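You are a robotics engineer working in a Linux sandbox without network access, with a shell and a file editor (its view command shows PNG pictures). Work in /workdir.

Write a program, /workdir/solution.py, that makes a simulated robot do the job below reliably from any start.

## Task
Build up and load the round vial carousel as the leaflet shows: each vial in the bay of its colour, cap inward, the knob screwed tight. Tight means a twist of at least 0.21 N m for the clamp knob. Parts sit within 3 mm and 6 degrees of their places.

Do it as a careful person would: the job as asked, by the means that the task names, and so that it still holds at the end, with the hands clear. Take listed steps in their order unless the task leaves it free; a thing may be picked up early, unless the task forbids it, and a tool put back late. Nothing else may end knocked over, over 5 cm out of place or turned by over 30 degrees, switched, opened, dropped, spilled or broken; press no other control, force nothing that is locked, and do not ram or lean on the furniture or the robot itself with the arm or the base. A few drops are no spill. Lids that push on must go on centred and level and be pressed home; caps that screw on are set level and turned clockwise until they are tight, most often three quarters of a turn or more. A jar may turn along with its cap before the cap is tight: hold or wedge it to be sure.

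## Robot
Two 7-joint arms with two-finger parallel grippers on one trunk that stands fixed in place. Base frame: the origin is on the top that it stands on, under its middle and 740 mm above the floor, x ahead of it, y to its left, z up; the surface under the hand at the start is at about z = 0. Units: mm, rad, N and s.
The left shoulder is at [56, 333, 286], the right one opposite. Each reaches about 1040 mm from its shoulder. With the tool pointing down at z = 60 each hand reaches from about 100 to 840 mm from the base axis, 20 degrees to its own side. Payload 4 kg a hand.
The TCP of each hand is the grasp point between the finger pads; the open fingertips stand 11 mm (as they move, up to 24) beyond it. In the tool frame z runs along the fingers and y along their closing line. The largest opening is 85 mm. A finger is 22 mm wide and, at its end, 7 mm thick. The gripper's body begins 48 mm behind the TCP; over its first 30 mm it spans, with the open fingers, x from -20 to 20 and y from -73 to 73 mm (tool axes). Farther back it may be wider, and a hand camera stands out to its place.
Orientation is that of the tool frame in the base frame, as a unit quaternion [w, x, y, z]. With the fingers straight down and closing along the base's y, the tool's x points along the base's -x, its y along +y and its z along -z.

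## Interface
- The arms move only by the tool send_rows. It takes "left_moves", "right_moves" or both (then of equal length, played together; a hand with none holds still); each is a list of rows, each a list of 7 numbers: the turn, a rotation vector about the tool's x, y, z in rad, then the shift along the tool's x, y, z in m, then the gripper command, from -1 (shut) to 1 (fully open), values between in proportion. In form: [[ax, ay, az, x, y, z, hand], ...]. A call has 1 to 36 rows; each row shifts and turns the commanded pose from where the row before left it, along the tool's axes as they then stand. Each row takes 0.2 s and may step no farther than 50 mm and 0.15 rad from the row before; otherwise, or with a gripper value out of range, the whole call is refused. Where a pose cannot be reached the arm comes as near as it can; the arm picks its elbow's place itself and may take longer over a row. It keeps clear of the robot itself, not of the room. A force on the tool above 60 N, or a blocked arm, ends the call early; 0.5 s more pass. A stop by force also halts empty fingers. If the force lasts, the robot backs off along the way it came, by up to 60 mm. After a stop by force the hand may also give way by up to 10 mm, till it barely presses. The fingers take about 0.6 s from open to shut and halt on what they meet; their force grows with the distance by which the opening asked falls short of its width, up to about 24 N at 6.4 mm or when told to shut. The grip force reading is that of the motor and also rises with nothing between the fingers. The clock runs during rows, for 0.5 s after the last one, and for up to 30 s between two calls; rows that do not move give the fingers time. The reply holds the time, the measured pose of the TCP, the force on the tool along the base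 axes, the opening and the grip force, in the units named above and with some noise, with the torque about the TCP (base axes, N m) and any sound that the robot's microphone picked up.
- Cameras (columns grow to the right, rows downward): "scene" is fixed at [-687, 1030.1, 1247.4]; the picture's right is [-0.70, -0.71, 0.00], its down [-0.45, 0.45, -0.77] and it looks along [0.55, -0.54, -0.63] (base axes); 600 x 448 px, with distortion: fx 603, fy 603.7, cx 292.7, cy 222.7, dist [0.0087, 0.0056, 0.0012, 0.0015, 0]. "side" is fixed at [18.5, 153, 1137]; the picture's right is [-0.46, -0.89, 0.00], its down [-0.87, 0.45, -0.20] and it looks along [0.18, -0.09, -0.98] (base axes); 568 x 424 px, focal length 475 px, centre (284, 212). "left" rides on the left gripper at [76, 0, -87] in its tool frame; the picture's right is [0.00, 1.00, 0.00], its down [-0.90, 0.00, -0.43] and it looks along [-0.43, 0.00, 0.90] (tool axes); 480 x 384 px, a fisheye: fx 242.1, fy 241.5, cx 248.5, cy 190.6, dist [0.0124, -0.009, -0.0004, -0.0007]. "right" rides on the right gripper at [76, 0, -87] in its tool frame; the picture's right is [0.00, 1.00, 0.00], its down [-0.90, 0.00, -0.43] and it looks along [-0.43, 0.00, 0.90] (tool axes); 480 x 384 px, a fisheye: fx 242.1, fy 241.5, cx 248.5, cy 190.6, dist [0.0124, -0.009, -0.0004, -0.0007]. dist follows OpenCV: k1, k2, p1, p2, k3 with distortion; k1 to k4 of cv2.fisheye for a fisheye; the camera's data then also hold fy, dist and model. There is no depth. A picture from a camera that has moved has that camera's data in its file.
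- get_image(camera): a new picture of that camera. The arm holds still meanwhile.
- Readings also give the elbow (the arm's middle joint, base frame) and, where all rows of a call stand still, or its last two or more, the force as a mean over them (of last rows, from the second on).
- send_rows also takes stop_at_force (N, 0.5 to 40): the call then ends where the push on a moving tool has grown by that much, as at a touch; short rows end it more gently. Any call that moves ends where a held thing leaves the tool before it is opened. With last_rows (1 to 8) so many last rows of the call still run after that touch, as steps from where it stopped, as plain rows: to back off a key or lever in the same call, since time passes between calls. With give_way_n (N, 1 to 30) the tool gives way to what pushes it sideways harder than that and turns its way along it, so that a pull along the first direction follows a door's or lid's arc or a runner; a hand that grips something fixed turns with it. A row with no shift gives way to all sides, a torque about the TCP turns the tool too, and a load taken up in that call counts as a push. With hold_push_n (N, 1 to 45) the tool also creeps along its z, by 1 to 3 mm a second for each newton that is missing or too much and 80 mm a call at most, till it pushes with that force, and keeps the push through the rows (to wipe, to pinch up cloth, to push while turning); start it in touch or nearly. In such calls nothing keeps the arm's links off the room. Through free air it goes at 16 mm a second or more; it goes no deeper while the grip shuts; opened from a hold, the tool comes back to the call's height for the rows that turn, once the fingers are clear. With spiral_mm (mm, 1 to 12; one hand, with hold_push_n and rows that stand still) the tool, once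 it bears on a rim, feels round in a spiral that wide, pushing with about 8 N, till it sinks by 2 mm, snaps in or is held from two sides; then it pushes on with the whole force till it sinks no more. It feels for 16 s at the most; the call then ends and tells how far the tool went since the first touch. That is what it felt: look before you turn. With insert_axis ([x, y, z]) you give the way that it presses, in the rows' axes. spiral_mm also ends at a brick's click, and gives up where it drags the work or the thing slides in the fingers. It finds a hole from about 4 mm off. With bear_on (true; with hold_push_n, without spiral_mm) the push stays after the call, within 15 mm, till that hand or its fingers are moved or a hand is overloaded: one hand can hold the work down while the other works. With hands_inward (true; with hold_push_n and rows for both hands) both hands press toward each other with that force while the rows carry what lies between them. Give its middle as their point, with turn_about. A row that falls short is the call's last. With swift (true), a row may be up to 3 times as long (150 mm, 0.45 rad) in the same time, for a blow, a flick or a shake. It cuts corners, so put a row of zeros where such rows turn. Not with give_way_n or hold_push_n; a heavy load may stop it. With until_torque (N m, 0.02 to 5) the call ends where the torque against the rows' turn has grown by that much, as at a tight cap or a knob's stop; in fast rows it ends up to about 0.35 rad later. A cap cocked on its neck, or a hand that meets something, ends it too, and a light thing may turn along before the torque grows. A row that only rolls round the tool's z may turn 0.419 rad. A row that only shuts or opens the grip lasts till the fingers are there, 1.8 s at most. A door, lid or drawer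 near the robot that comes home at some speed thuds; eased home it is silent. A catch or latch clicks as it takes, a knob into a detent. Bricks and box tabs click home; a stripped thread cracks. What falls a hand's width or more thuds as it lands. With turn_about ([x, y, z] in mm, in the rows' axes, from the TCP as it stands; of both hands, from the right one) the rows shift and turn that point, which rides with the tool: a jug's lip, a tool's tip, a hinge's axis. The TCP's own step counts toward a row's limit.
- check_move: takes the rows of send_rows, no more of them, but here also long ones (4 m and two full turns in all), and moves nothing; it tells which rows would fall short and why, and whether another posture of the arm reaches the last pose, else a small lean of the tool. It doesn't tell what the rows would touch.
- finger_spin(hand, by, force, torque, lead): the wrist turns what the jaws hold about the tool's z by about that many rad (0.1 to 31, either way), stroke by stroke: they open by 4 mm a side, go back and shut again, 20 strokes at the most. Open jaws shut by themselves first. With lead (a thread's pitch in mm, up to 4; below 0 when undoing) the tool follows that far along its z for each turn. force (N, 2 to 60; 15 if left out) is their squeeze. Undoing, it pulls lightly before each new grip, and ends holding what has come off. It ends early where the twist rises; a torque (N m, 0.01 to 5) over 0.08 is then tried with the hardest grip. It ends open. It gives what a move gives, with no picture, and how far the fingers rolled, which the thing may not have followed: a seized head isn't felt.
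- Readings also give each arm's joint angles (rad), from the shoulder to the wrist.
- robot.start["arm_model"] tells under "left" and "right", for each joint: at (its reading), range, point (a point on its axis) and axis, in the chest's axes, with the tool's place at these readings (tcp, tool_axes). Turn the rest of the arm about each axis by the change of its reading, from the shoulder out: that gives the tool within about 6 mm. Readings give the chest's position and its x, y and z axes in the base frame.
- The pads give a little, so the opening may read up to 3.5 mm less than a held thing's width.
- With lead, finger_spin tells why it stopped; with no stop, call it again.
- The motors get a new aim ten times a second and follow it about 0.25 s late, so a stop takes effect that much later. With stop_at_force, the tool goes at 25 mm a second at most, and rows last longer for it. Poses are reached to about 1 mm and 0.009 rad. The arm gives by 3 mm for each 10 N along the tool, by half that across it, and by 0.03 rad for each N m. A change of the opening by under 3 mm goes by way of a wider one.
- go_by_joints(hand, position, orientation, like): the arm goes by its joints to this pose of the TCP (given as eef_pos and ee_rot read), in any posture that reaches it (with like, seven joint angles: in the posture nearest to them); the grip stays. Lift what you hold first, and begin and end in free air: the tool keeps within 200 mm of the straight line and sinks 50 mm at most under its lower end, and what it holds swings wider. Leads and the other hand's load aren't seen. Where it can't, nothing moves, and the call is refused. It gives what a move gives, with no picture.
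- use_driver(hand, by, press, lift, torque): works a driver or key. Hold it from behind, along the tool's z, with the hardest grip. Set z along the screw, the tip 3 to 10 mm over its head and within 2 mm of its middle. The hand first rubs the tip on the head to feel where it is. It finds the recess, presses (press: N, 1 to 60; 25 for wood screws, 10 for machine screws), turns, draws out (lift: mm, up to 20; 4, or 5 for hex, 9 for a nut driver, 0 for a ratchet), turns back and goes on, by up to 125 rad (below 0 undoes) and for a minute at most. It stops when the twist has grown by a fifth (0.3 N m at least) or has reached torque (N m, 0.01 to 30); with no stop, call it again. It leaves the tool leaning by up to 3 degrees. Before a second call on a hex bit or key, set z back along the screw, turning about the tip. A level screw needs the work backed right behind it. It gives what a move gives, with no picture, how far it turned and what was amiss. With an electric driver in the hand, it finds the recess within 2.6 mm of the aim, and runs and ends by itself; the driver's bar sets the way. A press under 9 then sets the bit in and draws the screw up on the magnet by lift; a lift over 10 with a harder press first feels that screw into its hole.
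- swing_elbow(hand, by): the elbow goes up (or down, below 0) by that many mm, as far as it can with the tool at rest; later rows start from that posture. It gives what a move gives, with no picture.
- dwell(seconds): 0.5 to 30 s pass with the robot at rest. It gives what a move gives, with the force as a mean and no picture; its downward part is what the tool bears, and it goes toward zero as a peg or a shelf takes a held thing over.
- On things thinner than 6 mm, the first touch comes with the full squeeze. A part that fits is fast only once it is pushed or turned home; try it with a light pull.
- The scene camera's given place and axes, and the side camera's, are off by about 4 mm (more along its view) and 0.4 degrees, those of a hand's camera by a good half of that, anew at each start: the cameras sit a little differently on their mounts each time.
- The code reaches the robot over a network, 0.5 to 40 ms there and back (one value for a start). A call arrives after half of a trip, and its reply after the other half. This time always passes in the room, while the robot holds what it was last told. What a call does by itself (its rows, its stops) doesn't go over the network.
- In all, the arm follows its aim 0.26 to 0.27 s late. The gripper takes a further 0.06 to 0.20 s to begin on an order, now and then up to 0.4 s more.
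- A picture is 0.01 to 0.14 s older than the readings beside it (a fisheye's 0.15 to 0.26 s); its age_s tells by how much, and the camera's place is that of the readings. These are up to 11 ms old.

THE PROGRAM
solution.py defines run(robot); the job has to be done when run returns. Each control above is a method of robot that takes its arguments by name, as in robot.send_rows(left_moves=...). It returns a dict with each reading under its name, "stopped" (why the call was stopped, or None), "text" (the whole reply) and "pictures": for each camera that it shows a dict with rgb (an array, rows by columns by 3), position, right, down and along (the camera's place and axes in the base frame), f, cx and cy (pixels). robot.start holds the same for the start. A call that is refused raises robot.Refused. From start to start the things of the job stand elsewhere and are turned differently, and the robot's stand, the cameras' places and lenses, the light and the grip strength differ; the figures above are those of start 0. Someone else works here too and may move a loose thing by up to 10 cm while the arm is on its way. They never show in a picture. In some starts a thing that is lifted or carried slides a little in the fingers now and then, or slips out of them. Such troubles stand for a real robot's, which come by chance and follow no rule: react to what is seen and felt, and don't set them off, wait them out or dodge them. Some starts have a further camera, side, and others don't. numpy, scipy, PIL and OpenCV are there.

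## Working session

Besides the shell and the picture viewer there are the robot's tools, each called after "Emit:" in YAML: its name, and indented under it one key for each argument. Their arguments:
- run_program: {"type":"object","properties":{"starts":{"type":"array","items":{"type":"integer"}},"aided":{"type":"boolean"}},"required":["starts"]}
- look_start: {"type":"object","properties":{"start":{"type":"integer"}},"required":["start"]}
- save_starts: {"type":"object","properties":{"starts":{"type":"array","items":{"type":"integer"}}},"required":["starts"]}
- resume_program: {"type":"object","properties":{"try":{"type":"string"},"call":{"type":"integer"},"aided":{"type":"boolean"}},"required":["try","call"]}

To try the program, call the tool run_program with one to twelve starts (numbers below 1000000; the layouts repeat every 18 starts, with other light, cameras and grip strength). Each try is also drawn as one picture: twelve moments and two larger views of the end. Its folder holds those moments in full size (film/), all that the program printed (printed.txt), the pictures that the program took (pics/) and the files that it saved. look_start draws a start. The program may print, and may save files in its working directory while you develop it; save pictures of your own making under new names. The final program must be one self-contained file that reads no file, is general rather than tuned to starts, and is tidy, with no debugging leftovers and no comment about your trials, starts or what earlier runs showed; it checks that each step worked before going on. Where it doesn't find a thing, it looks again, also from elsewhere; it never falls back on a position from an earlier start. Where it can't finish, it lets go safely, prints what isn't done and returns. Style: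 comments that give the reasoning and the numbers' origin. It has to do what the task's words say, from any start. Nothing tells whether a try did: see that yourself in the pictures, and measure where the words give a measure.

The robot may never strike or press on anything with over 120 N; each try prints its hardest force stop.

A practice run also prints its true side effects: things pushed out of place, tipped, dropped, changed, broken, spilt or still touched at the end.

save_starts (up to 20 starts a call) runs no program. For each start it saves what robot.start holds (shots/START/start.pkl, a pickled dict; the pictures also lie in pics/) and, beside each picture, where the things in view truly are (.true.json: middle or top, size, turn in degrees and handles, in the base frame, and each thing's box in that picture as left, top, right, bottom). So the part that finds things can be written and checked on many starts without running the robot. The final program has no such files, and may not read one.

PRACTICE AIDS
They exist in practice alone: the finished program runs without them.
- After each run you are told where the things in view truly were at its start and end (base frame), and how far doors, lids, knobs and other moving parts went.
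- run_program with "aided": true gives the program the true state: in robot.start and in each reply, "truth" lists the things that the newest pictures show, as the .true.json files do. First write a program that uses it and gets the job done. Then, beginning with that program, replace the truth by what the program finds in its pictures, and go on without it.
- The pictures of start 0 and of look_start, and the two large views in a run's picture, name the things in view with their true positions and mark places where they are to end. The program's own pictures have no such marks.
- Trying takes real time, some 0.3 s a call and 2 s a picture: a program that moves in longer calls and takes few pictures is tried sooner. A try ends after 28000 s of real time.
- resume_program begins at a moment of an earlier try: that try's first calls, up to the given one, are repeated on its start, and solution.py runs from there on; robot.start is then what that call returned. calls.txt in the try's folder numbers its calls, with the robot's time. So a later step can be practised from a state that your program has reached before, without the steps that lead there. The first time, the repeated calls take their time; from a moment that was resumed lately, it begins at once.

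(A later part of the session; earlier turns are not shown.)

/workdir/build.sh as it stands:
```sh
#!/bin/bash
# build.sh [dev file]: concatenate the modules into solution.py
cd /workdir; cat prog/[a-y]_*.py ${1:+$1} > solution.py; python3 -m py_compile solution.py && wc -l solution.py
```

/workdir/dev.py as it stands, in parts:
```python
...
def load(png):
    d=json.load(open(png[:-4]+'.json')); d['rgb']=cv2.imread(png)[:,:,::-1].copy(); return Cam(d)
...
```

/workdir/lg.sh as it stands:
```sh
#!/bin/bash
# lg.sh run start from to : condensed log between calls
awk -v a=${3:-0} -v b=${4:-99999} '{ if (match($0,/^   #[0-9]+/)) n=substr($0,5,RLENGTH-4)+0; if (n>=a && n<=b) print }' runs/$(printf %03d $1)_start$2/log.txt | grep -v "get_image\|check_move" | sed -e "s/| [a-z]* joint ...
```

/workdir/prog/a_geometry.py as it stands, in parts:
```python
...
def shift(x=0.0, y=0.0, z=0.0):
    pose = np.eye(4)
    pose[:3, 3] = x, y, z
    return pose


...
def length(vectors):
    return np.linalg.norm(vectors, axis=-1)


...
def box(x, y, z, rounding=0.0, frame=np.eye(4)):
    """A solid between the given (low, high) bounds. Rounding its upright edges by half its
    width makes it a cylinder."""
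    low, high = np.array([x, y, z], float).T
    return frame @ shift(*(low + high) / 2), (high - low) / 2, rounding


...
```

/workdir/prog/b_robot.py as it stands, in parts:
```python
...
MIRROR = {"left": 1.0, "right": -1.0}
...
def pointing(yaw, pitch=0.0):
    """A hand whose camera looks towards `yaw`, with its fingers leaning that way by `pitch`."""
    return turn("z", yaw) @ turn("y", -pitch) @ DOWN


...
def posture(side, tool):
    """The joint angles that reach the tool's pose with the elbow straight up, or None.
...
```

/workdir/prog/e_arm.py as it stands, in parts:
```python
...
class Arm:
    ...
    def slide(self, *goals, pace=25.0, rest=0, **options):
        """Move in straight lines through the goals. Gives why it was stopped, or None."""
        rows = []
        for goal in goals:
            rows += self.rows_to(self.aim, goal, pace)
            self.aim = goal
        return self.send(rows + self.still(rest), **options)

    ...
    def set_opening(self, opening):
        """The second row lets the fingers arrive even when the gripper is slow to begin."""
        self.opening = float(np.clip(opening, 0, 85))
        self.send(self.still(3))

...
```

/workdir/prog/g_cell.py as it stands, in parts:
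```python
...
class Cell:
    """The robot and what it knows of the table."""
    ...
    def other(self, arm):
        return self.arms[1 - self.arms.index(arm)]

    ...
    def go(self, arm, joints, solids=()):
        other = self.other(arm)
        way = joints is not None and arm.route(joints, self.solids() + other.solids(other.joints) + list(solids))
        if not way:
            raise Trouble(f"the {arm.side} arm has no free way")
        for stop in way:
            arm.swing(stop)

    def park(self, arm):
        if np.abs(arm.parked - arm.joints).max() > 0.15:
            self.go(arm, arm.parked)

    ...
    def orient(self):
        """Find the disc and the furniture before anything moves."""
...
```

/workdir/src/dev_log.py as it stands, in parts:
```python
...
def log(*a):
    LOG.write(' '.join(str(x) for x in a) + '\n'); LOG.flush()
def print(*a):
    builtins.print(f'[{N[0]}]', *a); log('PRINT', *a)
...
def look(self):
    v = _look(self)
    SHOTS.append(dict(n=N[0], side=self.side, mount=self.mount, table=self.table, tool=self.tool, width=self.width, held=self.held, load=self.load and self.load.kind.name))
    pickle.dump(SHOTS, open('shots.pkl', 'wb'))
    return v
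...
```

```bash
cd /workdir && ./lg.sh 17 0 246 600 | grep -v "{[LR][0-9]*} \| go p\|^> let_go\|^> take\|^> fit\|f6}" 
```

```text
 see_disc True [352.7 62.3 0. 1.4]
< locate fin [317.3 160.5 21.1 91.4] = ([316.9 159.8 21.1 92.1] 0.58)
STATE 248 t462 Move(fin[266. 360.2 5. -90.9] (0, 2, 0) cost 0.8 -> fin at the pink bay)
< locate fin [266. 360.2 5. -90.9] = ([268.7 361. 5. -90.1] 0.84)
 see_disc True [353.9 62.2 0. 1.3]
> lower right [ 255.7 26.9 21.1 -178.7] 31.10
 #266 t488 {R11, f4} p[250.1 25.8 68.8] F[-0.7 0.3 0.1] w2.7 g19.0 | row 5 TOUCH
 #267 t506 {R4, push8, sp2.5} p[251.2 23.8 58.3] F[ 2. -0.4 9.3] w3.2 g18.9 | the right tool went since the first touch: [1.7, -2.8, -0.7]
< lower = True
 see_disc True [354.4 61.6 0. 3.1]
< locate fin [ 257.3 23.3 21.1 -176.9] = ([ 256.6 25.9 21.1 -177.3] 0.48)
STATE 271 t510 Move(fin[299.8 359.7 5. -90.8] (0, 1, 1) cost 0.4 -> fin at the teal bay)
< locate fin [299.8 359.7 5. -90.8] = ([302.4 360.9 5. -90.2] 0.73)
 see_disc True [354.7 63.1 0. 3.1]
> lower right [382.3 163.7 21.1 93.1] 31.10
 #290 t542 {R11, f4} p[382.7 168.8 69.8] F[-0.3 0. 0.7] w2.6 g19.3 | row 7 TOUCH
 #291 t548 {R4, push8, sp2.5} p[378.8 166.8 59.5] F[0.2 2. 0.8] w2.6 g19.0 | the right tool went since the first touch: [-3.7, -1.9, -10.1] | row 4 it sank and bears again, or is held from two sides
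< lower = True
 see_disc True [354. 62.5 0. 3.4]
< locate fin [381.2 163.3 21.1 93.4] = ([380.6 162. 21.1 92.8] 0.62)
STATE 295 t552 Move(end stop[330.6 269.8 0. 112.5] (0, 0, 0) cost 0.0 -> end stop at the purple bay)
< locate end stop [330.6 269.8 0. 112.5] = ([332.2 268.3 0. 112.2] 0.64)
 see_disc True [355.1 59.2 0. 3.3]
> lower right [484.9 66.7 21.1 93.3] 31.10
 #311 t578 {R11, f4} p[485. 65.8 69.1] F[-0.4 0.7 0.9] w11.8 g24.1 | row 6 TOUCH
 #312 t584 {R4, push8, sp2.5} p[481.8 68.3 59.2] F[-0.1 0.2 0.7] w11.8 g23.9 | the right tool went since the first touch: [-3.0, 1.4, -10.0] | row 4 it sank and bears again, or is held from two sides
< lower = True
 see_disc True [353.1 61.8 0. 3.3]
< locate end stop [482.8 69.2 21.1 93.3] = ([482.2 69.2 21.1 90.7] 0.59)
STATE 316 t588 Move(end stop[159.5 85.8 0. 61.6] (0, 0, 1) cost 0.0 -> end stop at the orange bay)
< locate end stop [159.5 85.8 0. 61.6] = ([160.8 87.6 0. 61.3] 0.64)
 see_disc True [352.9 62.6 0. 3.3]
> lower right [ 360.5 -67.1 21.1 -176.7] 31.10
 #335 t620 {R11, f4} p[362.3 -65.9 68.2] F[ 0.1 -0.3 0.5] w12.0 g23.8 | row 4 TOUCH
 #336 t627 {R4, push8, sp2.5} p[357.8 -67.8 58.2] F[1. 0.9 0.8] w12.0 g23.3 | the right tool went since the first touch: [-4.2, -1.8, -9.7] | row 4 it sank and bears again, or is held from two sides
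< lower = True
 see_disc True [352.9 63.3 0. 3.8]
< locate end stop [361.5 -66.4 21.1 3.8] = ([360.1 -66.9 21.1 2.3] 0.44)
STATE 340 t631 Move(end stop[144.3 257.8 0. 29.6] (0, 1, 1) cost 0.4 -> end stop at the teal bay)
< locate end stop [144.3 257.8 0. 29.6] = ([146.7 258.7 0. 29.9] 0.57)
 see_disc True [354.9 61.9 0. 3.6]
> lower right [346.8 191.7 21.1 3.6] 31.10
 #361 t662 {R11, f4} p[350.6 192.4 60.5] F[-0.5 -0.2 0.7] w12.1 g23.9 | row 11 TOUCH
< lower = True
 see_disc True [354.1 60.1 0. 3.6]
< locate end stop [ 345.9 189.8 21.1 -176.4] = ([ 347.3 191.1 21.1 -176.4] 0.45)
STATE 365 t666 Move(end stop[582.3 382.1 0. 160.1] (1, 3, 1) cost 2.2 -> end stop at the pink bay)
< locate end stop [582.3 382.1 0. 160.1] = ([581.4 382.1 0. 158. ] 0.72)
 see_disc True [351.7 60.3 0. 3.2]
> lower left [221.9 53. 21.1 -86.8] 31.10
 #388 t706 {L11, f4} p[222.6 46.9 68.4] F[ 1.1 -1.1 -0.2] w11.8 g24.2 | row 6 TOUCH
 #389 t724 {L4, push8, sp2.5} p[224.1 48.4 59.6] F[-8.3 0.9 8.6] w11.8 g23.8 | the left tool went since the first touch: [1.8, 1.1, -0.1]
< lower = True
 see_disc True [352.8 61.2 0. 3. ]
< locate end stop [223. 54.4 21.1 -87. ] = ([222.8 52.6 21.1 -86.6] 0.51)
STATE 393 t728 Move(purple vial[ 181.7 -202.6 12. -113.5] (1, 0, 0) cost 1.3 -> purple vial)
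< locate purple vial [ 181.7 -202.6 12. -113.5] = ([ 179.4 -202.5 12. -113.3] 0.58)
 see_disc True [353.3 62.1 0. 3. ]
> lower left [ 443.1 66.8 23.7 -177. ] 31.10
 #413 t764 {L9, f4} p[449.3 67.9 56.7] F[ 0.5 -0.3 0.6] w30.0 g24.3 | row 9 TOUCH
< lower = True
 see_disc True [353.1 62.4 0. 3. ]
< locate purple vial [ 443. 67.1 23.7 -177. ] = ([ 441.4 68. 23.7 -177. ] 0.59)
STATE 417 t768 Move(teal vial[ 320.4 -264.5 12. -113.9] (1, 0, 0) cost 1.3 -> teal vial)
< locate teal vial [ 320.4 -264.5 12. -113.9] = ([ 317.1 -264.6 12. -114.5] 0.60)
 see_disc True [352.1 62.3 0. 3. ]
> lower left [347.3 152.2 23.7 -87. ] 31.10
 #432 t793 {L9, f4} p[346.6 159.5 57.2] F[ 0. -0.4 0.9] w29.9 g23.8 | row 9 TOUCH
< lower = True
 see_disc True [352.2 62.6 0. 3. ]
< locate teal vial [347.4 152.4 23.7 -87. ] = ([348.4 151.5 23.7 -86.8] 0.59)
STATE 436 t797 Move(pink vial[ 227.1 -223.3 12. -113.3] (1, 0, 0) cost 1.0 -> pink vial)
< locate pink vial [ 227.1 -223.3 12. -113.3] = ([ 223.7 -223.2 12. -115. ] 0.61)
 see_disc True [352.3 61.1 0. 3.1]
> lower left [262.4 56.3 23.7 3.1] 31.10
 #456 t836 {L9, f4} p[257. 56.8 57.8] F[-0.4 -0.1 1. ] w29.9 g23.5 | row 9 TOUCH
< lower = True
 see_disc True [352. 61.2 0. 3.3]
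< locate pink vial [262.1 55.9 23.7 3.3] = ([263.6 55.7 23.7 3.9] 0.54)
STATE 460 t840 Move(orange vial[ 274.7 -244.3 12. -113.6] (1, 0, 0) cost 0.0 -> orange vial)
< locate orange vial [ 274.7 -244.3 12. -113.6] = ([ 271.6 -244.6 12. -114.4] 0.62)
 see_disc True [353.4 61. 0. 3.2]
> lower left [358.4 -28.9 23.7 93.2] 31.10
 #479 t882 {L9, f4} p[357.6 -36.7 63.5] F[-0.3 -0.3 1.2] w29.9 g23.3 | row 5 TOUCH
 #480 t887 {L4, push8, sp2.5} p[357.9 -31.7 58.4] F[0.5 0.9 0.4] w29.5 g23.3 | the left tool went since the first touch: [-0.1, 4.5, -4.9] | row 4 it sank and bears again, or is held from two sides
< lower = False
 see_disc True [352.8 61.5 0. 3.3]
> lower left [357.9 -28.3 23.7 93.3] 31.10
 #484 t892 {L9, f4} p[357.5 -34.2 62.3] F[0.2 1.1 0.4] w29.5 g23.5 | row 4 TOUCH
 #485 t909 {L4, push8, sp2.5} p[358.3 -31.9 56.4] F[-1.9 -4. 8.8] w29.5 g23.7 | the left tool went since the first touch: [0.1, 2.7, -0.3]
< lower = True
 see_disc True [352.5 61. 0. 3.6]
< locate orange vial [358.1 -28.8 23.7 93.6] = ([357.4 -26.6 23.7 93.7] 0.59)
STATE 489 t913 Move(collar[ 202.3 -125.5 0. -0.8] (1, 0, 0) cost 0.0 -> collar)
< locate collar [ 202.3 -125.5 0. -0.8] = ([ 199.5 -125.7 0. -1.4] 0.74)
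 see_disc True [351.3 61.3 0. 3.6]
> lower left [351.3 61.3 31.1 3.6] 64
 #506 t940 {L26, f4} p[351.5 62.1 58.3] F[-3.1 -1.1 0.4] w35.9 g23.8 | row 26 TOUCH
< lower = True
 see_disc True [352. 60.8 0. 3.6]
< locate collar [352. 60.8 31.1 3.6] = ([352.8 61.2 31.1 3.9] 0.45)
STATE 510 t944 Move(spider[ 572.1 -203.6 0. 64.1] (0, 0, 0) cost 0.3 -> spider)
< locate spider [ 572.1 -203.6 0. 64.1] = ([ 570.8 -204.4 0. 64.2] 0.75)
 see_disc True [352.5 61.9 0. 3.9]
> lower right [352.5 61.9 50.6 3.9] 64
 #529 t987 {R13, f4} p[352.2 61.9 79.8] F[-0.5 0.7 -0.3] w30.1 g24.1 | row 13 TOUCH
< lower = True
 see_disc True [353.1 61.3 0. 3.9]
< locate spider [353.1 61.3 50.6 3.9] = ([353.9 61.1 50.6 4.1] 0.61)
STATE 533 t991 Move(knob[155.1 10.8 0. 9.1] (0, 0, 1) cost 0.0 -> knob)
< locate knob [155.1 10.8 0. 9.1] = ([155.3 10.2 0. 7.9] 0.66)
 see_disc True [354.2 62.2 0. 3.7]
> lower right [354.2 62.2 71.5 -41.3] 79
 #556 t1016 {R10, f4} p[353.5 62. 110.7] F[ 0.5 0.1 -0.1] w32.2 g23.5 | row 5 TOUCH
 #557 t1021 {R4, push8, sp2.5} p[349.8 62. 103.8] F[ 0.7 -0.1 0.2] w32.2 g23.3 | the right tool went since the first touch: [-3.9, -0.2, -6.8] | row 4 it sank and bears again, or is held from two sides
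< lower = True
> screw_on right
 #561 t1039 {L13, f4} p[408.4 190.2 56.5] F[-0.3 0.6 0.6] w0.1 g14.1 | row 13 TOUCH
 #562 t1040 {L4, push15, 'bear_on': True} p[408.7 190.2 56.3] F[-1.5 1.9 14.8] w0.1 g13.9 
 #563 t1107 finger_spin {'by': 25, 'force': 20, 'torque': 0.33, 'lead': 1.25} p[350.7 62.2 99.5] F[-0.6 0. 0. ] w48.0 g0.2 | fingers rolled: 17.977 | strokes: 6
 #564 t1168 finger_spin {'by': 25, 'force': 20, 'torque': 0.33, 'lead': 1.25} p[350.5 62.6 97.4] F[-0.1 -0.4 -0.3] w48.0 g0.0 | fingers rolled: 13.09 | strokes: 5
 #565 t1227 finger_spin {'by': 25, 'force': 20, 'torque': 0.33, 'lead': 1.25} p[349.8 63.4 96.2] F[0.1 0.2 0.9] w48.4 g0.0 | fingers rolled: 6.859 | strokes: 6 | stopped: the twist at the wrist rose to the torque asked for
 see_disc True [353.2 62.1 0. 3.1]
< locate knob [353.2 62.1 71.5 3.1] = ([356.4 60.3 71.5 13. ] 0.47)
```

```bash
cd /workdir && ./lg.sh 17 1 40 60 | grep -v STOCK; echo; ./lg.sh 17 2 38 460 | grep -v "{[LR][0-9]*} \| go p.*g[0-9.]*$\|^> let_go\|^> take\|^> fit\|f6} [^|]*$\|STOCK" | W=200 cut -c1-200 | head -190
```

```text
 #40 t108 go p[369.6 353.8 112.1] F[0.1 0. 0.1] w17.6 g0.0
< locate fin [369.7 355.7 5. -89.4] = ([369.3 357.2 5. -90.3] 0.82)
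 #43 t110 {L3} p[369. 356.4 68.5] F[-0.8 1.1 0.6] w17.6 g0.0
 #44 t110 {L1} p[369.7 355.5 69.4] F[-0.5 -1.2 0.6] w17.6 g0.2
 #45 t112 {L6, f6} p[369.6 354.7 43.2] F[-0.4 -1.7 0.7] w17.6 g0.1
 #46 t114 {L3} p[369.3 354.7 43.2] F[-0.1 0.4 -0.3] w2.8 g32.8
 #47 t115 {L3} p[369.2 354.5 54.7] F[-0.3 0.7 -0.7] w2.8 g33.0
 #48 t116 {L4} p[369.9 355.2 104.3] F[ 0.6 -0.2 -0.2] w2.8 g32.4
> fit left fin at the orange bay 0.00
 #49 t121 go p[319.3 -38.7 163.8] F[-0.3 -0.2 0.2] w0.0 g29.6 | stopped the held thing left the tool
PRINT Trouble: the left arm did not arrive: stopped the held thing left the tool
> set_down left [369.3 357.2 5. -90.3] 14.00
 #50 t125 go p[369. 355.1 104.4] F[0.8 0.1 0.4] w0.0 g30.2
PRINT Trouble: the fin slipped out of the fingers

 see_disc True [352.6 164. 0. 0.1]
> lower left [451.7 131.1 21.1 0.1] 31.10
 #44 t126 {L4, f6} p[453.3 131.1 72.8] F[-0.1 0.4 1.5] w2.6 g26.5 | row 4 TOUCH
< lower = False
 see_disc True [352.5 164.1 0. 0.1]
> lower left [451.5 131.3 21.1 0.1] 31.10
 #47 t129 {L4, f6} p[453. 130.8 72.4] F[-0.9 0.6 -0.4] w2.6 g26.0 | row 4 TOUCH
< lower = False
 see_disc True [352.5 164. 0. 0.1]
> lower left [451.5 131.2 21.1 0.1] 31.10
 #50 t133 {L4, f6} p[453.4 132.2 72.7] F[0.3 0.5 0.1] w2.6 g26.0 | row 4 TOUCH
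< lower = False
 see_disc True [352.7 164.3 0. 0.1]
> lower left [451.7 131.4 21.1 0.1] 31.10
 #57 t139 {L11, f4} p[454.1 131. 72.3] F[-2.9 0.7 4. ] w2.6 g26.0 | row 3 TOUCH
< lower = False
 see_disc True [353.5 163.2 0. 0.9]
> lower left [453. 131.7 21.1 0.9] 31.10
 #60 t143 {L4, f6} p[456.3 132. 72.7] F[-0.3 0.3 0.6] w2.6 g25.8 | row 4 TOUCH
< lower = False
PRINT Trouble: the fin at the purple bay would not go in
> set_down left [438.1 447.4 5. -87.6] 14.00
> lower left [438.1 447.4 5. -87.6] 14.00
 #64 t161 {L11, f4} p[438.2 445.8 46.8] F[ 0. -0.3 1.4] w2.6 g25.8 | row 8 TOUCH
 #65 t162 {L4, push8} p[438.3 446.1 46.3] F[-1.7 -0.8 7. ] w2.6 g25.6 
< lower = False
STATE 68 t167 Move(fin[403.8 445.2 5. -87.9] (1, 0, 0) cost 0.5 -> fin at the orange bay)
< locate fin [403.8 445.2 5. -87.9] = ([404.1 445.4 5. -87.5] 0.84)
 see_disc True [353.8 163.5 0. 0.9]
> lower left [388.3 65. 21.1 -89.1] 31.10
 #84 t187 {L11, f4} p[388.5 63.1 67.5] F[-0.7 1.3 0.6] w2.7 g25.9 | row 4 TOUCH
 #85 t205 {L4, push8, sp2.5} p[390.5 66.3 57.5] F[-2.7 -3.1 8.9] w3.1 g25.8 | the left tool went since the first touch: [2.5, 2.8, -0.2]
< lower = True
 see_disc True [352.2 165.4 0. 3.1]
< locate fin [390.5 68.3 21.1 -86.9] = ([390.8 69.1 21.1 -87.3] 0.63)
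STATE 89 t210 Move(fin[370.1 444.7 5. -88. ] (1, 0, 0) cost 0.4 -> fin at the orange bay)
< locate fin [370.1 444.7 5. -88. ] = ([370.3 444.1 5. -88. ] 0.81)
 see_disc True [353. 164.9 0. 3.1]
> lower left [325.5 64.3 21.1 -86.9] 31.10
 #107 t237 {L11, f4} p[324.7 62.9 57.9] F[ 0.5 -0.6 0.7] w2.5 g26.2 | row 11 TOUCH
< lower = True
 see_disc True [352.7 165. 0. 3.1]
< locate fin [325. 64.3 21.1 -86.9] = ([327.9 66.8 21.1 -86.8] 0.43)
STATE 111 t241 Move(fin[438.2 447.7 5. -87.6] (1, 0, 1) cost 0.5 -> fin at the purple bay)
< locate fin [438.2 447.7 5. -87.6] = ([438.6 447.5 5. -87.5] 0.79)
 see_disc True [353. 164.5 0. 3.1]
> lower left [453.6 136.9 21.1 3.1] 31.10
 #127 t277 {L11, f4} p[456.7 136.8 67.7] F[-0.2 0.2 1.2] w3.1 g26.1 | row 4 TOUCH
 #128 t282 {L4, push8, sp2.5} p[453.7 137.9 57.6] F[-0.4 -1.1 0.4] w3.1 g26.3 | the left tool went since the first touch: [-3.4, 1.4, -10.0] | row 4 it sank and bears again, or is held from two sides
< lower = True
 see_disc True [353. 165. 0. 3.4]
< locate fin [453.8 138. 21.1 3.4] = ([452.6 137.9 21.1 3.3] 0.57)
STATE 132 t286 Move(fin[471.7 449.2 5. -87.4] (1, 0, 0) cost 0.0 -> fin at the purple bay)
< locate fin [471.7 449.2 5. -87.4] = ([472.4 448.3 5. -88. ] 0.84)
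 see_disc True [352.6 165.2 0. 3.4]
> lower left [449.5 204. 21.1 3.4] 31.10
 #146 t316 {L11, f4} p[451.3 204. 67.8] F[-0.7 -1.4 1.1] w2.7 g26.2 | row 5 TOUCH
 #147 t318 {L4, push8, sp2.5} p[450.3 203.4 58. ] F[-0.1 -1.4 1.5] w2.7 g25.5 | the left tool went since the first touch: [0.1, -0.1, -8.7] | row 4 it sank and bears again, or is held from two sides
< lower = True
 see_disc True [352.4 165.2 0. 3.4]
< locate fin [449.3 204.1 21.1 3.4] = ([449. 201.5 21.1 4.9] 0.43)
STATE 151 t322 Move(fin[336. 442.9 5. -87.8] (1, 0, 0) cost 0.4 -> fin at the teal bay)
< locate fin [336. 442.9 5. -87.8] = ([336.5 443. 5. -87.7] 0.80)
 see_disc True [352.6 164.9 0. 3.4]
> lower left [379.6 265.7 21.1 93.4] 31.10
 #165 t355 {L4, f6} p[378.9 267.6 72.2] F[ 0.6 -0.2 0.3] w2.9 g26.1 | row 4 TOUCH
< lower = False
 see_disc True [352.9 164.9 0. 3.4]
> lower left [380. 265.7 21.1 93.4] 31.10
 #172 t362 {L11, f4} p[379.6 267.8 71.6] F[-0.8 0.2 -0.4] w2.6 g25.6 | row 3 TOUCH
< lower = False
 see_disc True [352.8 164.8 0. 3.4]
> lower left [379.9 265.6 21.1 93.4] 31.10
 #179 t368 {L11, f4} p[379.5 267.2 71. ] F[-0.2 -0.4 -0.7] w2.9 g25.6 | row 3 TOUCH
< lower = False
 see_disc True [352.5 164.7 0. 3.3]
> lower left [379.7 265.4 21.1 93.3] 31.10
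 #185 t374 {L11, f4} p[379.7 266.9 69.4] F[-0.8 0.3 0.6] w2.9 g25.9 | row 3 TOUCH
 #186 t391 {L4, push8, sp2.5} p[377.2 266.4 65.4] F[ 2.8 -3.7 5.4] w2.9 g25.7 | the left tool went since the first touch: [-2.4, -0.1, -3.6]
< lower = False
 see_disc True [353.3 163.5 0. 5.2]
> lower left [377.2 265.1 21.1 95.2] 31.10
 #192 t398 {L11, f4} p[377. 266.4 65.6] F[-0.3 0.4 -0.2] w2.9 g25.9 | row 5 TOUCH
 #193 t415 {L4, push8, sp2.5} p[375.7 264.4 64.6] F[-1.2 -0.4 6.1] w3.1 g26.2 | the left tool went since the first touch: [-1.2, -1.8, -0.8]
< lower = False
PRINT Trouble: the fin at the teal bay would not go in
> set_down left [336.5 443. 5. -87.7] 14.00
> lower left [336.5 443. 5. -87.7] 14.00
 #198 t430 {L11, f4} p[336.4 441.2 48.8] F[-0.6 0.8 0.1] w2.5 g26.0 | row 6 TOUCH
 #199 t446 {L4, push8, sp2.5} p[337.5 438.6 43.4] F[-1.6 0. 2.3] w2.5 g26.1 | the left tool went since the first touch: [0.8, -2.6, -5.3] | row 4 it sank and bears again, or is held from two sides
< lower = False
STATE 202 t451 Move(fin[337.2 441.7 5. -87.6] (1, 0, 1) cost 0.3 -> fin at the teal bay)
< locate fin [337.2 441.7 5. -87.6] = ([334. 440. 5. -88.1] 0.76)
 see_disc True [354. 164.9 0. 6.1]
> lower left [376.3 266.9 21.1 96.1] 31.10
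 #216 t486 {L11, f4} p[376.3 269. 68.4] F[-0.7 -0.8 0.7] w2.5 g25.8 | row 4 TOUCH
 #217 t490 {L4, push8, sp2.5} p[376.4 267.1 58.8] F[-0.8 -0.5 1.2] w2.5 g25.6 | the left tool went since the first touch: [0.1, -2.0, -9.7] | row 4 it sank and bears again, or is held from two sides
< lower = True
 see_disc True [354.6 164.5 0. 5.9]
< locate fin [377.2 266.4 21.1 95.9] = ([377.6 266.3 21.1 96.4] 0.57)
STATE 221 t494 Move(fin[302.1 441.3 5. -87.8] (1, 2, 1) cost 0.9 -> fin at the pink bay)
< locate fin [302.1 441.3 5. -87.8] = ([302.3 439.1 5. -87.5] 0.82)
 see_disc True [354.1 164.7 0. 5.8]
> lower left [ 259. 121.8 21.1 -174.2] 31.10
 #237 t527 {L11, f4} p[260.1 121.2 60. ] F[-0.2 0.1 0.8] w3.0 g25.4 | row 11 TOUCH
< lower = True
 see_disc True [354.6 165.5 0. 5.8]
< locate fin [ 259.4 122.6 21.1 -174.2] = ([ 259.1 122.6 21.1 -174.3] 0.53)
STATE 241 t532 Move(fin[268.1 440. 5. -87.6] (1, 3, 0) cost 1.2 -> fin at the teal bay)
< locate fin [268.1 440. 5. -87.6] = ([268.1 439. 5. -87.7] 0.75)
 see_disc True [353.9 164.4 0. 6. ]
> lower left [310.7 259.4 21.1 96. ] 31.10
 #257 t560 {L11, f4} p[311.5 255.3 71.6] F[0.3 0. 1.1] w2.6 g26.2 | row 4 TOUCH
 #258 t564 {L4, push8, sp2.5} p[311.6 253. 61.6] F[ 0.6 -0.2 0.6] w2.6 g26.1 | the left tool went since the first touch: [-0.1, -1.9, -9.8] | row 4 it sank and bears again, or is held from two sides
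< lower = True
 see_disc True [354.3 163.7 0. 5.9]
< locate fin [311.4 258.8 21.1 95.9] = ([310.1 258.6 21.1 96.9] 0.62)
STATE 262 t568 Move(fin[234.2 438.2 5. -87.6] (1, 3, 0) cost 1.0 -> fin at the pink bay)
< locate fin [234.2 438.2 5. -87.6] = ([235.9 438. 5. -87. ] 0.61)
 see_disc True [354.6 164.8 0. 6. ]
> lower left [ 252.7 187.3 21.1 -174. ] 31.10
 #276 t592 {L11, f4} p[257.5 187.4 60.3] F[0.3 0. 0.7] w2.9 g26.4 | row 11 TOUCH
< lower = True
 see_disc True [355.1 164.4 0. 5.9]
< locate fin [ 253.2 187.1 21.1 -174.1] = ([ 254. 187.5 21.1 -173.9] 0.56)
STATE 280 t596 Move(end stop[543.8 452. 0. 108.9] (1, 0, 0) cost 0.0 -> end stop at the purple bay)
< locate end stop [543.8 452. 0. 108.9] = ([544.3 451.2 0. 108.4] 0.65)
 see_disc True [353.9 165. 0. 5.8]
> lower left [483.2 178.1 21.1 95.8] 31.10
 #295 t619 {L11, f4} p[483.1 177.9 66.7] F[-1.4 -0.5 -0.1] w11.8 g30.3 | row 5 TOUCH
 #296 t636 {L4, push8, sp2.5} p[480.6 181.5 57.9] F[ 2.1 -6.6 8.5] w12.5 g30.4 | the left tool went since the first touch: [-2.4, 3.8, 0.1]
< lower = True
 see_disc True [352.8 164.6 0. 7.4]
< locate end stop [481.7 181.3 21.1 97.4] = ([482. 180.7 21.1 97.2] 0.59)
STATE 300 t641 Move(end stop[398.3 347.2 0. 173.9] (1, 0, 0) cost 0.0 -> end stop at the orange bay)
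< locate end stop [398.3 347.2 0. 173.9] = ([399.3 346.3 0. 173.5] 0.73)
 see_disc True [352.6 165. 0. 7.3]
> lower left [369.2 36.1 21.1 7.3] 31.10
 #314 t664 {L4, f6} p[369.6 35.9 72.5] F[-1.4 -0.1 -0.1] w12.1 g30.6 | row 4 TOUCH
< lower = False
 see_disc True [352.6 165.3 0. 7.3]
> lower left [369.2 36.3 21.1 7.3] 31.10
 #321 t670 {L11, f4} p[369.7 36. 71.5] F[-1.5 -2.1 2. ] w12.1 g31.0 | row 3 TOUCH
< lower = False
 see_disc True [352.7 164.9 0. 7.8]
> lower left [370.3 36.1 21.1 7.8] 31.10
 #324 t674 {L4, f6} p[371.2 36.8 72.5] F[-0.3 -0.6 1.2] w12.1 g30.9 | row 4 TOUCH
< lower = False
 see_disc True [353.2 164.7 0. 7.8]
> lower left [370.8 35.9 21.1 7.8] 31.10
 #327 t678 {L4, f6} p[370.7 36.9 72.1] F[ 0.6 -0.7 0.5] w12.1 g30.3 | row 4 TOUCH
< lower = False
 see_disc True [353. 165.2 0. 7.9]
> lower left [370.8 36.4 21.1 7.9] 31.10
 #330 t681 {L4, f6} p[372.3 36.9 72.5] F[-0.4 -0.9 0.1] w12.1 g30.7 | row 4 TOUCH
< lower = False
PRINT Trouble: the end stop at the orange bay would not go in
> set_down left [399.3 346.3 0. 173.5] 0.00
> lower left [399.3 346.3 0. 173.5] 0.00
 #333 t692 {L8, f6} p[399.2 346.3 41.5] F[-0.3 -0.4 -0.1] w12.1 g31.2 | row 8 TOUCH
< lower = False
STATE 336 t696 Move(end stop[496.1 356.8 0. 7.4] (1, 0, 1) cost 0.0 -> end stop at the orange bay)
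< locate end stop [496.1 356.8 0. 7.4] = ([500.8 356.6 0. 6.8] 0.60)
 see_disc True [353.1 165.1 0. 7.8]
> lower left [ 370.8 36.3 21.1 -172.2] 31.10
 #349 t716 {L4, f6} p[371.1 36.8 95.1] F[1.4 0.6 0.4] w12.0 g30.8 | row 2 TOUCH
< lower = False
 see_disc True [353. 165.1 0. 7.8]
> lower left [ 370.7 36.4 21.1 -172.2] 31.10
 #352 t718 {L4, f6} p[371.4 35.8 95.1] F[ 0.2 -0.2 1.6] w12.0 g30.7 | row 2 TOUCH
< lower = False
 see_disc True [353.1 165.1 0. 7.8]
> lower left [ 370.7 36.3 21.1 -172.2] 31.10
 #355 t721 {L4, f6} p[370.6 36.8 94.9] F[0.4 0.1 1. ] w12.0 g31.2 | row 2 TOUCH
< lower = False
 see_disc True [352.9 164.9 0. 7.8]
> lower left [ 370.5 36.2 21.1 -172.2] 31.10
 #358 t723 {L4, f6} p[371. 36.9 94.9] F[-0.5 1.3 1.3] w12.0 g30.9 | row 2 TOUCH
< lower = False
 see_disc True [353. 164.7 0. 7.6]
> lower left [ 370.3 35.9 21.1 -172.4] 31.10
 #361 t725 {L4, f6} p[370.5 36.4 95. ] F[ 0. -0.1 0.2] w12.0 g30.5 | row 3 TOUCH
< lower = False
PRINT Trouble: the end stop at the orange bay would not go in
> set_down left [500.8 356.6 0. 6.8] 0.00
> lower left [500.8 356.6 0. 6.8] 0.00
 #367 t739 {L4, f4} p[500.7 356.2 40.4] F[-0.4 -0.8 0.3] w12.0 g30.6 | row 3 TOUCH
< lower = False
STATE 370 t743 Move(end stop[399.6 346.2 0. 173.2] (1, 1, 0) cost 0.4 -> end stop at the teal bay)
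< locate end stop [399.6 346.2 0. 173.2] = ([400.8 347. 0. 173.5] 0.61)
```

```bash
cd /workdir && ./lg.sh 17 2 336 352 | cut -c1-150; ./lg.sh 17 2 370 460 | grep -v "{[LR][0-9]*} " | cut -c1-170; cat > v.py <<'EOF'
import sys,glob,cv2,numpy as np
# v.py run start n1 n2 ... : montage of pictures
run,s=int(sys.argv[1]),sys.argv[2]; ims=[]
for n in sys.argv[3:]:
    f=glob.glob(f'/workdir/runs/{run:03d}_start{s}/pics/{int(n):03d}_*.png')[0]; im=cv2.imread(f)[:384,:480].copy(); cv2.putText(im,n,(5,20),0,0.7,(0,255,255),2); ims.append(im)
nc=3 if len(ims)>4 else 2
while len(ims)%nc: ims.append(ims[0]*0)
cv2.imwrite('/workdir/tmp/a.png',np.vstack([np.hstack(ims[i:i+nc]) for i in range(0,len(ims),nc)]))
EOF
ls runs/017_start2/pics | grep png | tr '\n' ' '
```

```text
 #336 t696 {L3} p[399.1 345.7 111.9] F[-0.8 -1. -0.4] w20.8 g0.1
STATE 336 t696 Move(end stop[496.1 356.8 0. 7.4] (1, 0, 1) cost 0.0 -> end stop at the orange bay)
> take left end stop[496.1 356.8 0. 7.4] [ 0. 0. 37.3 -0. ]
 #337 t698 {L3} p[399.1 345.7 111.5] F[-0.3 0.7 -0.7] w25.9 g0.1
 #338 t700 go p[496.1 357.1 106.9] F[-0.2 0.2 -0.1] w25.9 g0.1
< locate end stop [496.1 356.8 0. 7.4] = ([500.8 356.6 0. 6.8] 0.60)
 #341 t701 {L3} p[501.2 356.4 63. ] F[0.5 0.4 0.1] w25.9 g0.0
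 #342 t703 {L6, f6} p[501.5 356.4 37.3] F[-0.5 -0.6 0.7] w25.9 g0.0
 #343 t703 {L1} p[500.6 357.1 37.2] F[ 0.4 -0.3 -0.1] w25.9 g0.0
 #344 t705 {L3} p[500.7 357.1 37.3] F[0. 0.8 0.2] w12.0 g31.0
 #345 t706 {L3} p[499.6 356.5 49.7] F[ 0.4 0.5 -0.5] w12.0 g30.9
 #346 t707 {L4} p[500.5 357.2 104.2] F[ 0.1 -0.3 0.3] w12.0 g31.0
> fit left end stop at the orange bay -3.14
 #347 t715 go p[371.1 36.3 103.1] F[-0.3 0.2 0.4] w12.0 g30.8
 see_disc True [353.1 165.1 0. 7.8]
> lower left [ 370.8 36.3 21.1 -172.2] 31.10
 #349 t716 {L4, f6} p[371.1 36.8 95.1] F[1.4 0.6 0.4] w12.0 g30.8 | row 2 TOUCH
< lower = False
 #350 t717 {L2} p[371.7 36.1 102.3] F[ 0. 0.3 -0.1] w12.0 g30.4
 see_disc True [353. 165.1 0. 7.8]
> lower left [ 370.7 36.4 21.1 -172.2] 31.10
 #352 t718 {L4, f6} p[371.4 35.8 95.1] F[ 0.2 -0.2 1.6] w12.0 g30.7 | row 2 TOUCH
< lower = False
STATE 370 t743 Move(end stop[399.6 346.2 0. 173.2] (1, 1, 0) cost 0.4 -> end stop at the teal bay)
> take left end stop[399.6 346.2 0. 173.2] [ -3. 0. 39. 180.]
 #372 t746 go p[416.6 343.4 107.7] F[ 0.1 0.3 -0.2] w25.9 g0.0
< locate end stop [399.6 346.2 0. 173.2] = ([400.8 347. 0. 173.5] 0.61)
 #376 t749 {L6, f6} p[402.9 347. 38.6] F[-0.4 -0.4 -0.1] w25.9 g0.1
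> fit left end stop at the teal bay 0.00
 #383 t757 go p[339.2 293.6 106. ] F[-0.4 -0.8 -0.1] w11.9 g30.9
 see_disc True [354. 164.5 0. 7.9]
> lower left [ 336. 293.2 21.1 -172.1] 31.10
 #385 t759 {L4, f6} p[339.3 293.7 73.7] F[-1.1 0.4 -0.1] w11.9 g31.1
 #386 t762 {L11, f4} p[340.1 293.6 60.4] F[1.7 0.8 0.4] w11.9 g31.4 | row 11 TOUCH
< lower = True
> let_go left
 see_disc True [353.3 164.2 0. 8. ]
< locate end stop [ 335.2 293. 21.1 -172. ] = ([ 336.2 293.2 21.1 -172.1] 0.46)
STATE 390 t766 Move(end stop[500.9 356.2 0. 6.8] (1, 2, 1) cost 0.4 -> end stop at the orange bay)
> take left end stop[500.9 356.2 0. 6.8] [-3. 0. 39. -0.]
 #392 t770 go p[484.3 354.3 107.4] F[0.5 0.3 0.1] w26.2 g0.0
< locate end stop [500.9 356.2 0. 6.8] = ([496.5 356.7 0. 7.2] 0.70)
 #396 t772 {L6, f6} p[493.4 356.3 38.5] F[-0.6 0.1 0.1] w26.2 g0.0
> fit left end stop at the orange bay -3.14
 #400 t779 go p[493.8 357. 165.9] F[0.4 0.3 0.2] w12.1 g30.5
 #401 t787 go p[374.4 35.7 104.5] F[ 0.1 0.1 -0.5] w12.1 g30.7
 see_disc True [353.4 165.1 0. 7.9]
> lower left [ 371.3 36.4 21.1 -172.1] 31.10
 #403 t789 {L4, f6} p[374.5 37. 72.2] F[ 0.8 0.4 -0.3] w12.1 g30.7
 #404 t790 {L11, f4} p[374.3 36.5 69.6] F[ 0.1 -0.5 0.3] w12.1 g31.1 | row 4 TOUCH
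 #405 t795 {L4, push8, sp2.5} p[370.8 35.2 59.5] F[0. 0.4 1.9] w12.1 g30.9 | the left tool went since the first touch: [-3.6, -1.1, -9.9] | row 4 it sank and bears again,
< lower = True
> let_go left
 see_disc True [353.6 165.1 0. 7.6]
< locate end stop [370.7 36.3 21.1 7.6] = ([368.8 37.7 21.1 7.7] 0.64)
STATE 409 t799 Move(end stop[133.6 423.6 0. 153. ] (0, 5, 0) cost 1.5 -> end stop at the pink bay)
> take right end stop[133.6 423.6 0. 153. ] [ -8.6 0. 39.3 180. ]
 #410 t802 go p[427.6 385. 206.5] F[-0.1 0.5 0.3] w20.7 g0.1
 #411 t805 go p[207.8 584.8 258.3] F[-0.1 -0.1 -0.6] w20.7 g0.0
 #413 t810 go p[ 605.8 -202.4 220.2] F[ 1.7 -0.5 0.2] w26.3 g0.0
 #414 t812 go p[511.7 159.9 164.9] F[-0.2 0.4 0.3] w26.3 g0.2
 #415 t814 go p[176.4 401. 97.2] F[ 0.2 -0.5 0.5] w26.3 g0.0
< locate end stop [133.6 423.6 0. 153. ] = ([132.3 424.2 0. 151.3] 0.46)
 #420 t818 {R6, f6} p[139.4 419.9 39.4] F[0.8 0.2 0.4] w26.3 g0.1
> fit right end stop at the pink bay 3.14
 #424 t826 go p[140.1 420.9 164.9] F[-0.2 -0.3 0.1] w12.0 g30.7
 #425 go_by_joints REFUSED it found no way there; nothing moved
PRINT Trouble: go_by_joints was refused: it found no way there; nothing moved
> set_down right [132.3 424.2 0. 151.3] 0.00
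 #426 t827 go p[140. 420.6 104.6] F[-0.1 -0.8 -0.5] w12.0 g31.1
> lower right [132.3 424.2 0. 151.3] 0.00
 #427 t830 {R8, f6} p[138.7 420.3 42.4] F[-0.8 0.6 -0.1] w12.0 g30.7
 #431 t834 {R4, f4} p[139.9 420.6 40. ] F[-0.5 0.4 1. ] w12.0 g31.0 | row 4 TOUCH
< lower = True
> let_go right
STATE 434 t838 Move(end stop[132.5 424.5 0. 151.4] (0, 3, 0) cost 0.8 -> end stop at the pink bay)
> take right end stop[132.5 424.5 0. 151.4] [ -6. 0. 39.7 180. ]
 #436 t841 go p[162.3 408.6 104.1] F[ 0.9 -0.5 0.4] w25.9 g0.0
< locate end stop [132.5 424.5 0. 151.4] = ([133.2 424.5 0. 153.6] 0.44)
 #443 t846 {R6, f6} p[138.5 423.4 41. ] F[-0.4 0.1 -0.5] w25.9 g0.0
> fit right end stop at the pink bay 0.00
 #448 go_by_joints REFUSED it found no way there; nothing moved
PRINT Trouble: go_by_joints was refused: it found no way there; nothing moved
> set_down right [133.2 424.5 0. 153.6] 0.00
PRINT Trouble: the right arm has no free way
000_left.png 000_right.png 000_scene.png 000_side.png 005_right.png 007_right.png 010_right.png 012_right.png 015_right.png 017_right.png 020_right.png 026_left.png 028_left.png 030_left.png 033_left.png 036_left.png 038_left.png 041_left.png 045_left.png 056_left.png 059_left.png 063_left.png 066_left.png 074_left.png 088_left.png 097_left.png 109_left.png 113_left.png 124_left.png 133_left.png 138_left.png 149_left.png 157_left.png 161_left.png 170_left.png 178_left.png 182_left.png 192_left.png 196_left.png 203_left.png 210_left.png 219_left.png 238_left.png 247_left.png 255_left.png 259_left.png 269_left.png 276_left.png 280_left.png 290_left.png 298_left.png 302_left.png 311_left.png 317_left.png 320_left.png 330_left.png 339_left.png 342_left.png 352_left.png 355_left.png 363_left.png 366_left.png 369_left.png 379_left.png 389_left.png 392_left.png 395_left.png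 398_left.png 401_left.png 415_left.png 426_left.png 432_left.png 435_left.png 445_left.png 452_left.png 459_right.png 481_right.png 
```

```bash
cd /workdir && cat > v.py <<'EOF'
import sys,glob,cv2,os,pickle,numpy as np
# v.py run start n1 n2 ... : montage of the pictures taken at those calls of the log
run,s=int(sys.argv[1]),sys.argv[2]; ims=[]; d=f'/workdir/runs/{run:03d}_start{s}'
F=sorted([f for f in glob.glob(d+'/pics/*.png') if not os.path.basename(f).startswith('000')],key=lambda f:int(os.path.basename(f).split('_')[0]))
Ns=[int(l.split()[0][1:]) for l in open(d+'/log.txt') if ' get_image ' in l]
for n in sys.argv[3:]:
    k=int(np.argmin(np.abs(np.array(Ns)-int(n)))); im=cv2.imread(F[k])[:384,:480].copy(); cv2.putText(im,str(Ns[k]),(5,20),0,0.7,(0,255,255),2); ims.append(im)
nc=3 if len(ims)>4 else 2
while len(ims)%nc: ims.append(ims[0]*0)
cv2.imwrite('/workdir/tmp/a.png',np.vstack([np.hstack(ims[i:i+nc]) for i in range(0,len(ims),nc)]))
EOF
python3 v.py 17 2 43 79 102 164 313 339 348 384 402; sed -n 340,352p runs/017_start2/calls.txt; ./lg.sh 17 2 0 42 | tail -12 | cut -c1-150
```

```text
340 699.8 s check_move
341 701.0 s send_rows
342 702.7 s send_rows
343 703.4 s send_rows
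344 705.0 s send_rows
345 706.1 s send_rows
346 707.4 s send_rows
347 714.9 s go_by_joints
348 714.9 s get_image
349 716.2 s send_rows
350 717.1 s send_rows
351 717.1 s get_image
352 718.4 s send_rows
STATE 32 t71 Move(fin[437.8 447.4 5. -87.5] (1, 0, 0) cost 0.4 -> fin at the purple bay)
> take left fin[437.8 447.4 5. -87.5] [ 2. 0. 37.1 180. ]
 #33 t100 {L3} p[324.9 174.8 148.1] F[-0.6 -0.3 0.2] w16.6 g0.1
 #34 t104 go p[438.2 445.6 111.9] F[-0.3 0.4 0.4] w16.6 g0.1
< locate fin [437.8 447.4 5. -87.5] = ([438.1 447.4 5. -87.6] 0.85)
 #37 t106 {L3} p[438. 445.2 68.9] F[-0.3 0.1 0.1] w16.6 g0.0
 #38 t107 {L6, f6} p[438.6 445.6 42.1] F[-0.6 0.6 0.7] w16.6 g0.0
 #39 t109 {L3} p[438.1 445.6 42.2] F[-0.3 0.2 -0.7] w2.6 g25.9
 #40 t110 {L4} p[438.4 445.8 54.4] F[-1.1 0.1 -1.2] w2.6 g26.1
 #41 t111 {L4} p[437.9 445.4 103.2] F[-0.1 -0.1 -0.5] w2.6 g26.0
> fit left fin at the purple bay 0.00
 #42 t124 go p[453.9 131.3 102.5] F[-0.6 0.1 0.2] w2.6 g25.6
```

View /workdir/tmp/a.png

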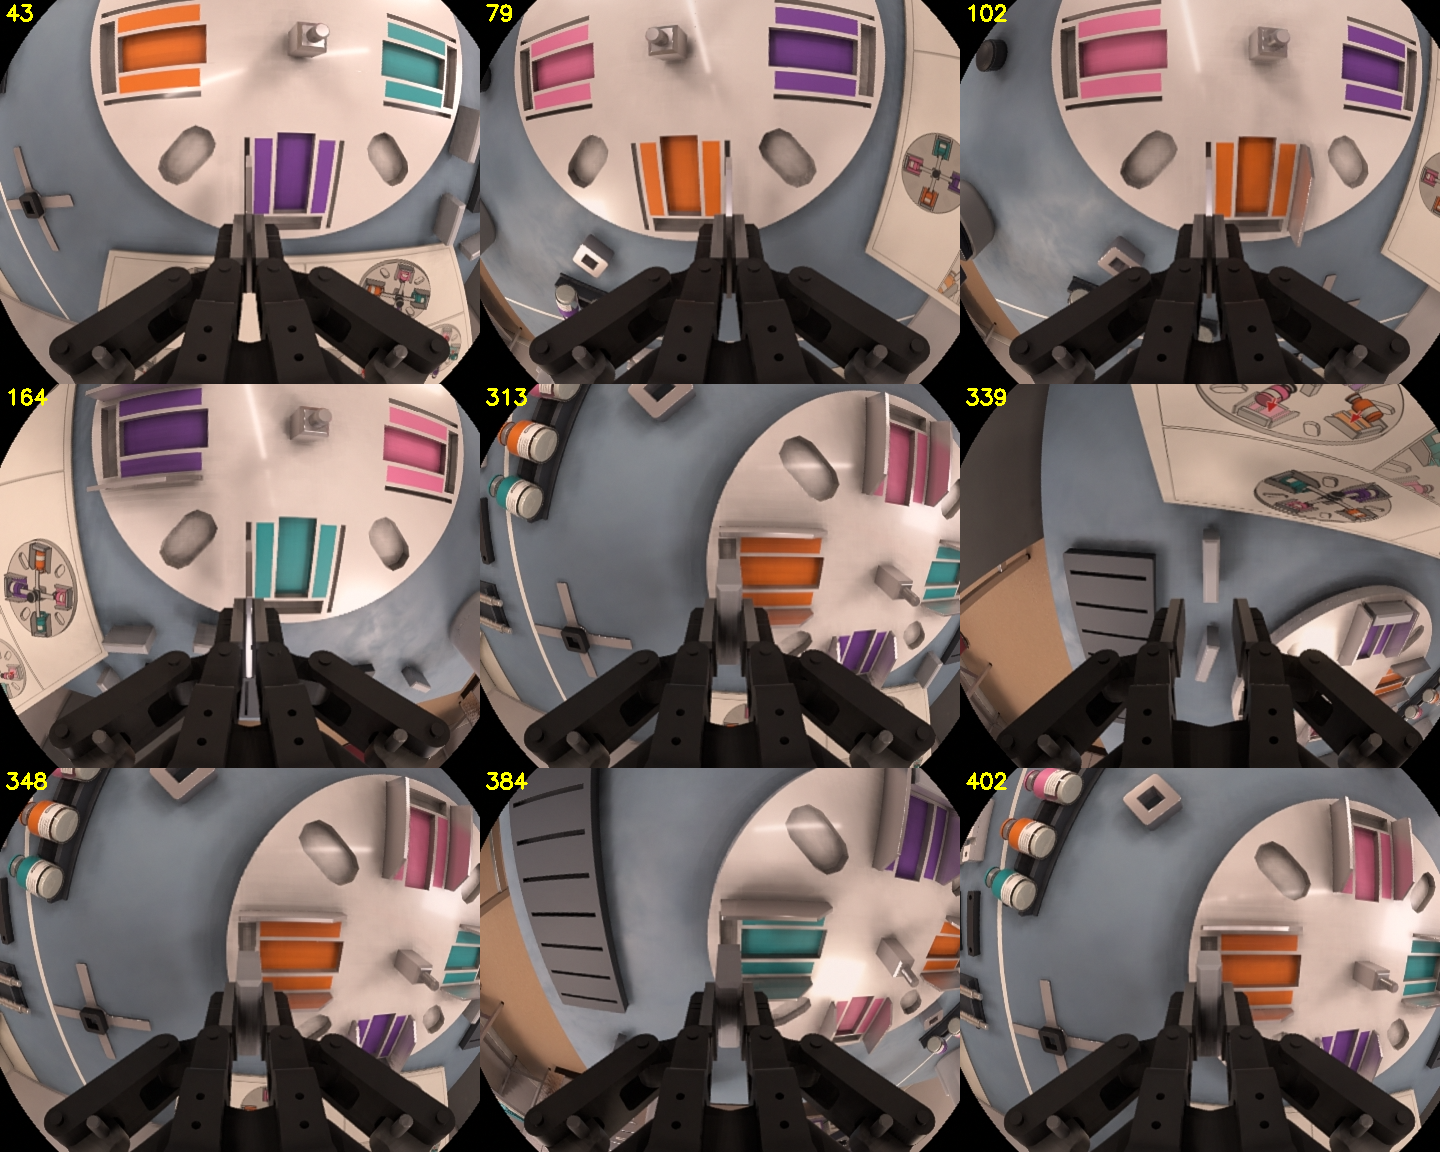

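```bash
cd /workdir && python3 -c "
import json;d=json.load(open('shots/0/pics/000_left.true.json'));print(json.dumps(d)[:900])"; cat > src/dev_noise.py <<'EOF'


import pickle
def run(robot):
    cell = Cell(robot); cell.orient(); out = []; views = []
    rng = np.random.default_rng(1)
    for arm in cell.arms:
        cell.park(cell.other(arm))
        cell.fixed.append(box((-3000, 3000), (-3000, 3000), (0, 85)))
        d = cell.disc[:3, 3]
        side = MIRROR[arm.side]
        arm.set_opening(17)
        for (dx, dy, z) in ((0, 0, 130), (60, 60, 130), (-80, -60, 130), (0, 0, 200)):
            for yaw in (0, 0.8, 1.6, 2.4, 3.1, -2.3, -1.6):
                q = posture(arm.side, shift(*d) @ shift(dx, dy, z) @ pointing(side * yaw))
                if q is None or (dx and yaw not in (0, 1.6, 3.1)): continue
                try: cell.go(arm, q)
                except Trouble: continue
                arm.look(); views.append((arm.side, arm.readings['pictures'][arm.side], arm.tool, arm.width, arm.joints, arm.readings.get('truth')))
        cell.go(arm, posture(arm.side, shift(*d) @ shift(0, 0, 150) @ pointing(side * 1.0)))
        if arm.side == 'left':
            for step, rows, opt in [(s, 1, {}) for s in (0, 0.05, 0.2, 0.5, 1, 2, 5, 15)] + [(0.1, 10, {}), (0.5, 6, {}), (1.5, 6, {}), (0.5, 6, {'stop_at_force': 10}), (0.3, 1, {'stop_at_force': 10}), (0.5, 3, {'give_way_n': 10})]:
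                for k in range(8):
                    if k % 2 == 0: v = rng.normal(size=3); v *= step * rows / length(v)
                    else: v = -v
                    arm.slide(shift(*v) @ arm.aim, pace=step + 1e-3, **opt)
                    out.append((step, rows, opt, arm.aim, arm.tool, arm.joints))
    pickle.dump((out, views, cell.disc), open('noise.pkl', 'wb'))
EOF
./build.sh src/dev_noise.py
```

```text
{"time_s": 0.0, "things": [{"name": "bay fin", "centre": [232.0, 361.0, 22.0], "size": [72.0, 3.0, 34.0], "yaw": -91.0, "tilt": 0, "foot_top_z": [5.0, 39.0], "box": [250, 2, 297, 11]}, {"name": "bay fin", "centre": [266.0, 360.0, 22.0], "size": [72.0, 3.0, 34.0], "yaw": -91.0, "tilt": 0, "foot_top_z": [5.0, 39.0], "box": [248, 23, 296, 31]}, {"name": "bay fin", "centre": [300.0, 360.0, 22.0], "size": [72.0, 3.0, 34.0], "yaw": -91.0, "tilt": 0, "foot_top_z": [5.0, 39.0], "box": [248, 44, 296, 51]}, {"name": "bay fin", "centre": [334.0, 360.0, 22.0], "size": [72.0, 3.0, 34.0], "yaw": -91.0, "tilt": 0, "foot_top_z": [5.0, 39.0], "box": [248, 66, 296, 72]}, {"name": "bay fin", "centre": [368.0, 359.0, 22.0], "size": [72.0, 3.0, 34.0], "yaw": -91.0, "tilt": 0, "foot_top_z": [5.0, 39.0], "box": [247, 88, 295, 93]}, {"name": "bay fin", "centre": [402.0, 359.0, 22.0], "size": [72.0, 3.0, 34.0], 
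1609 solution.py
```

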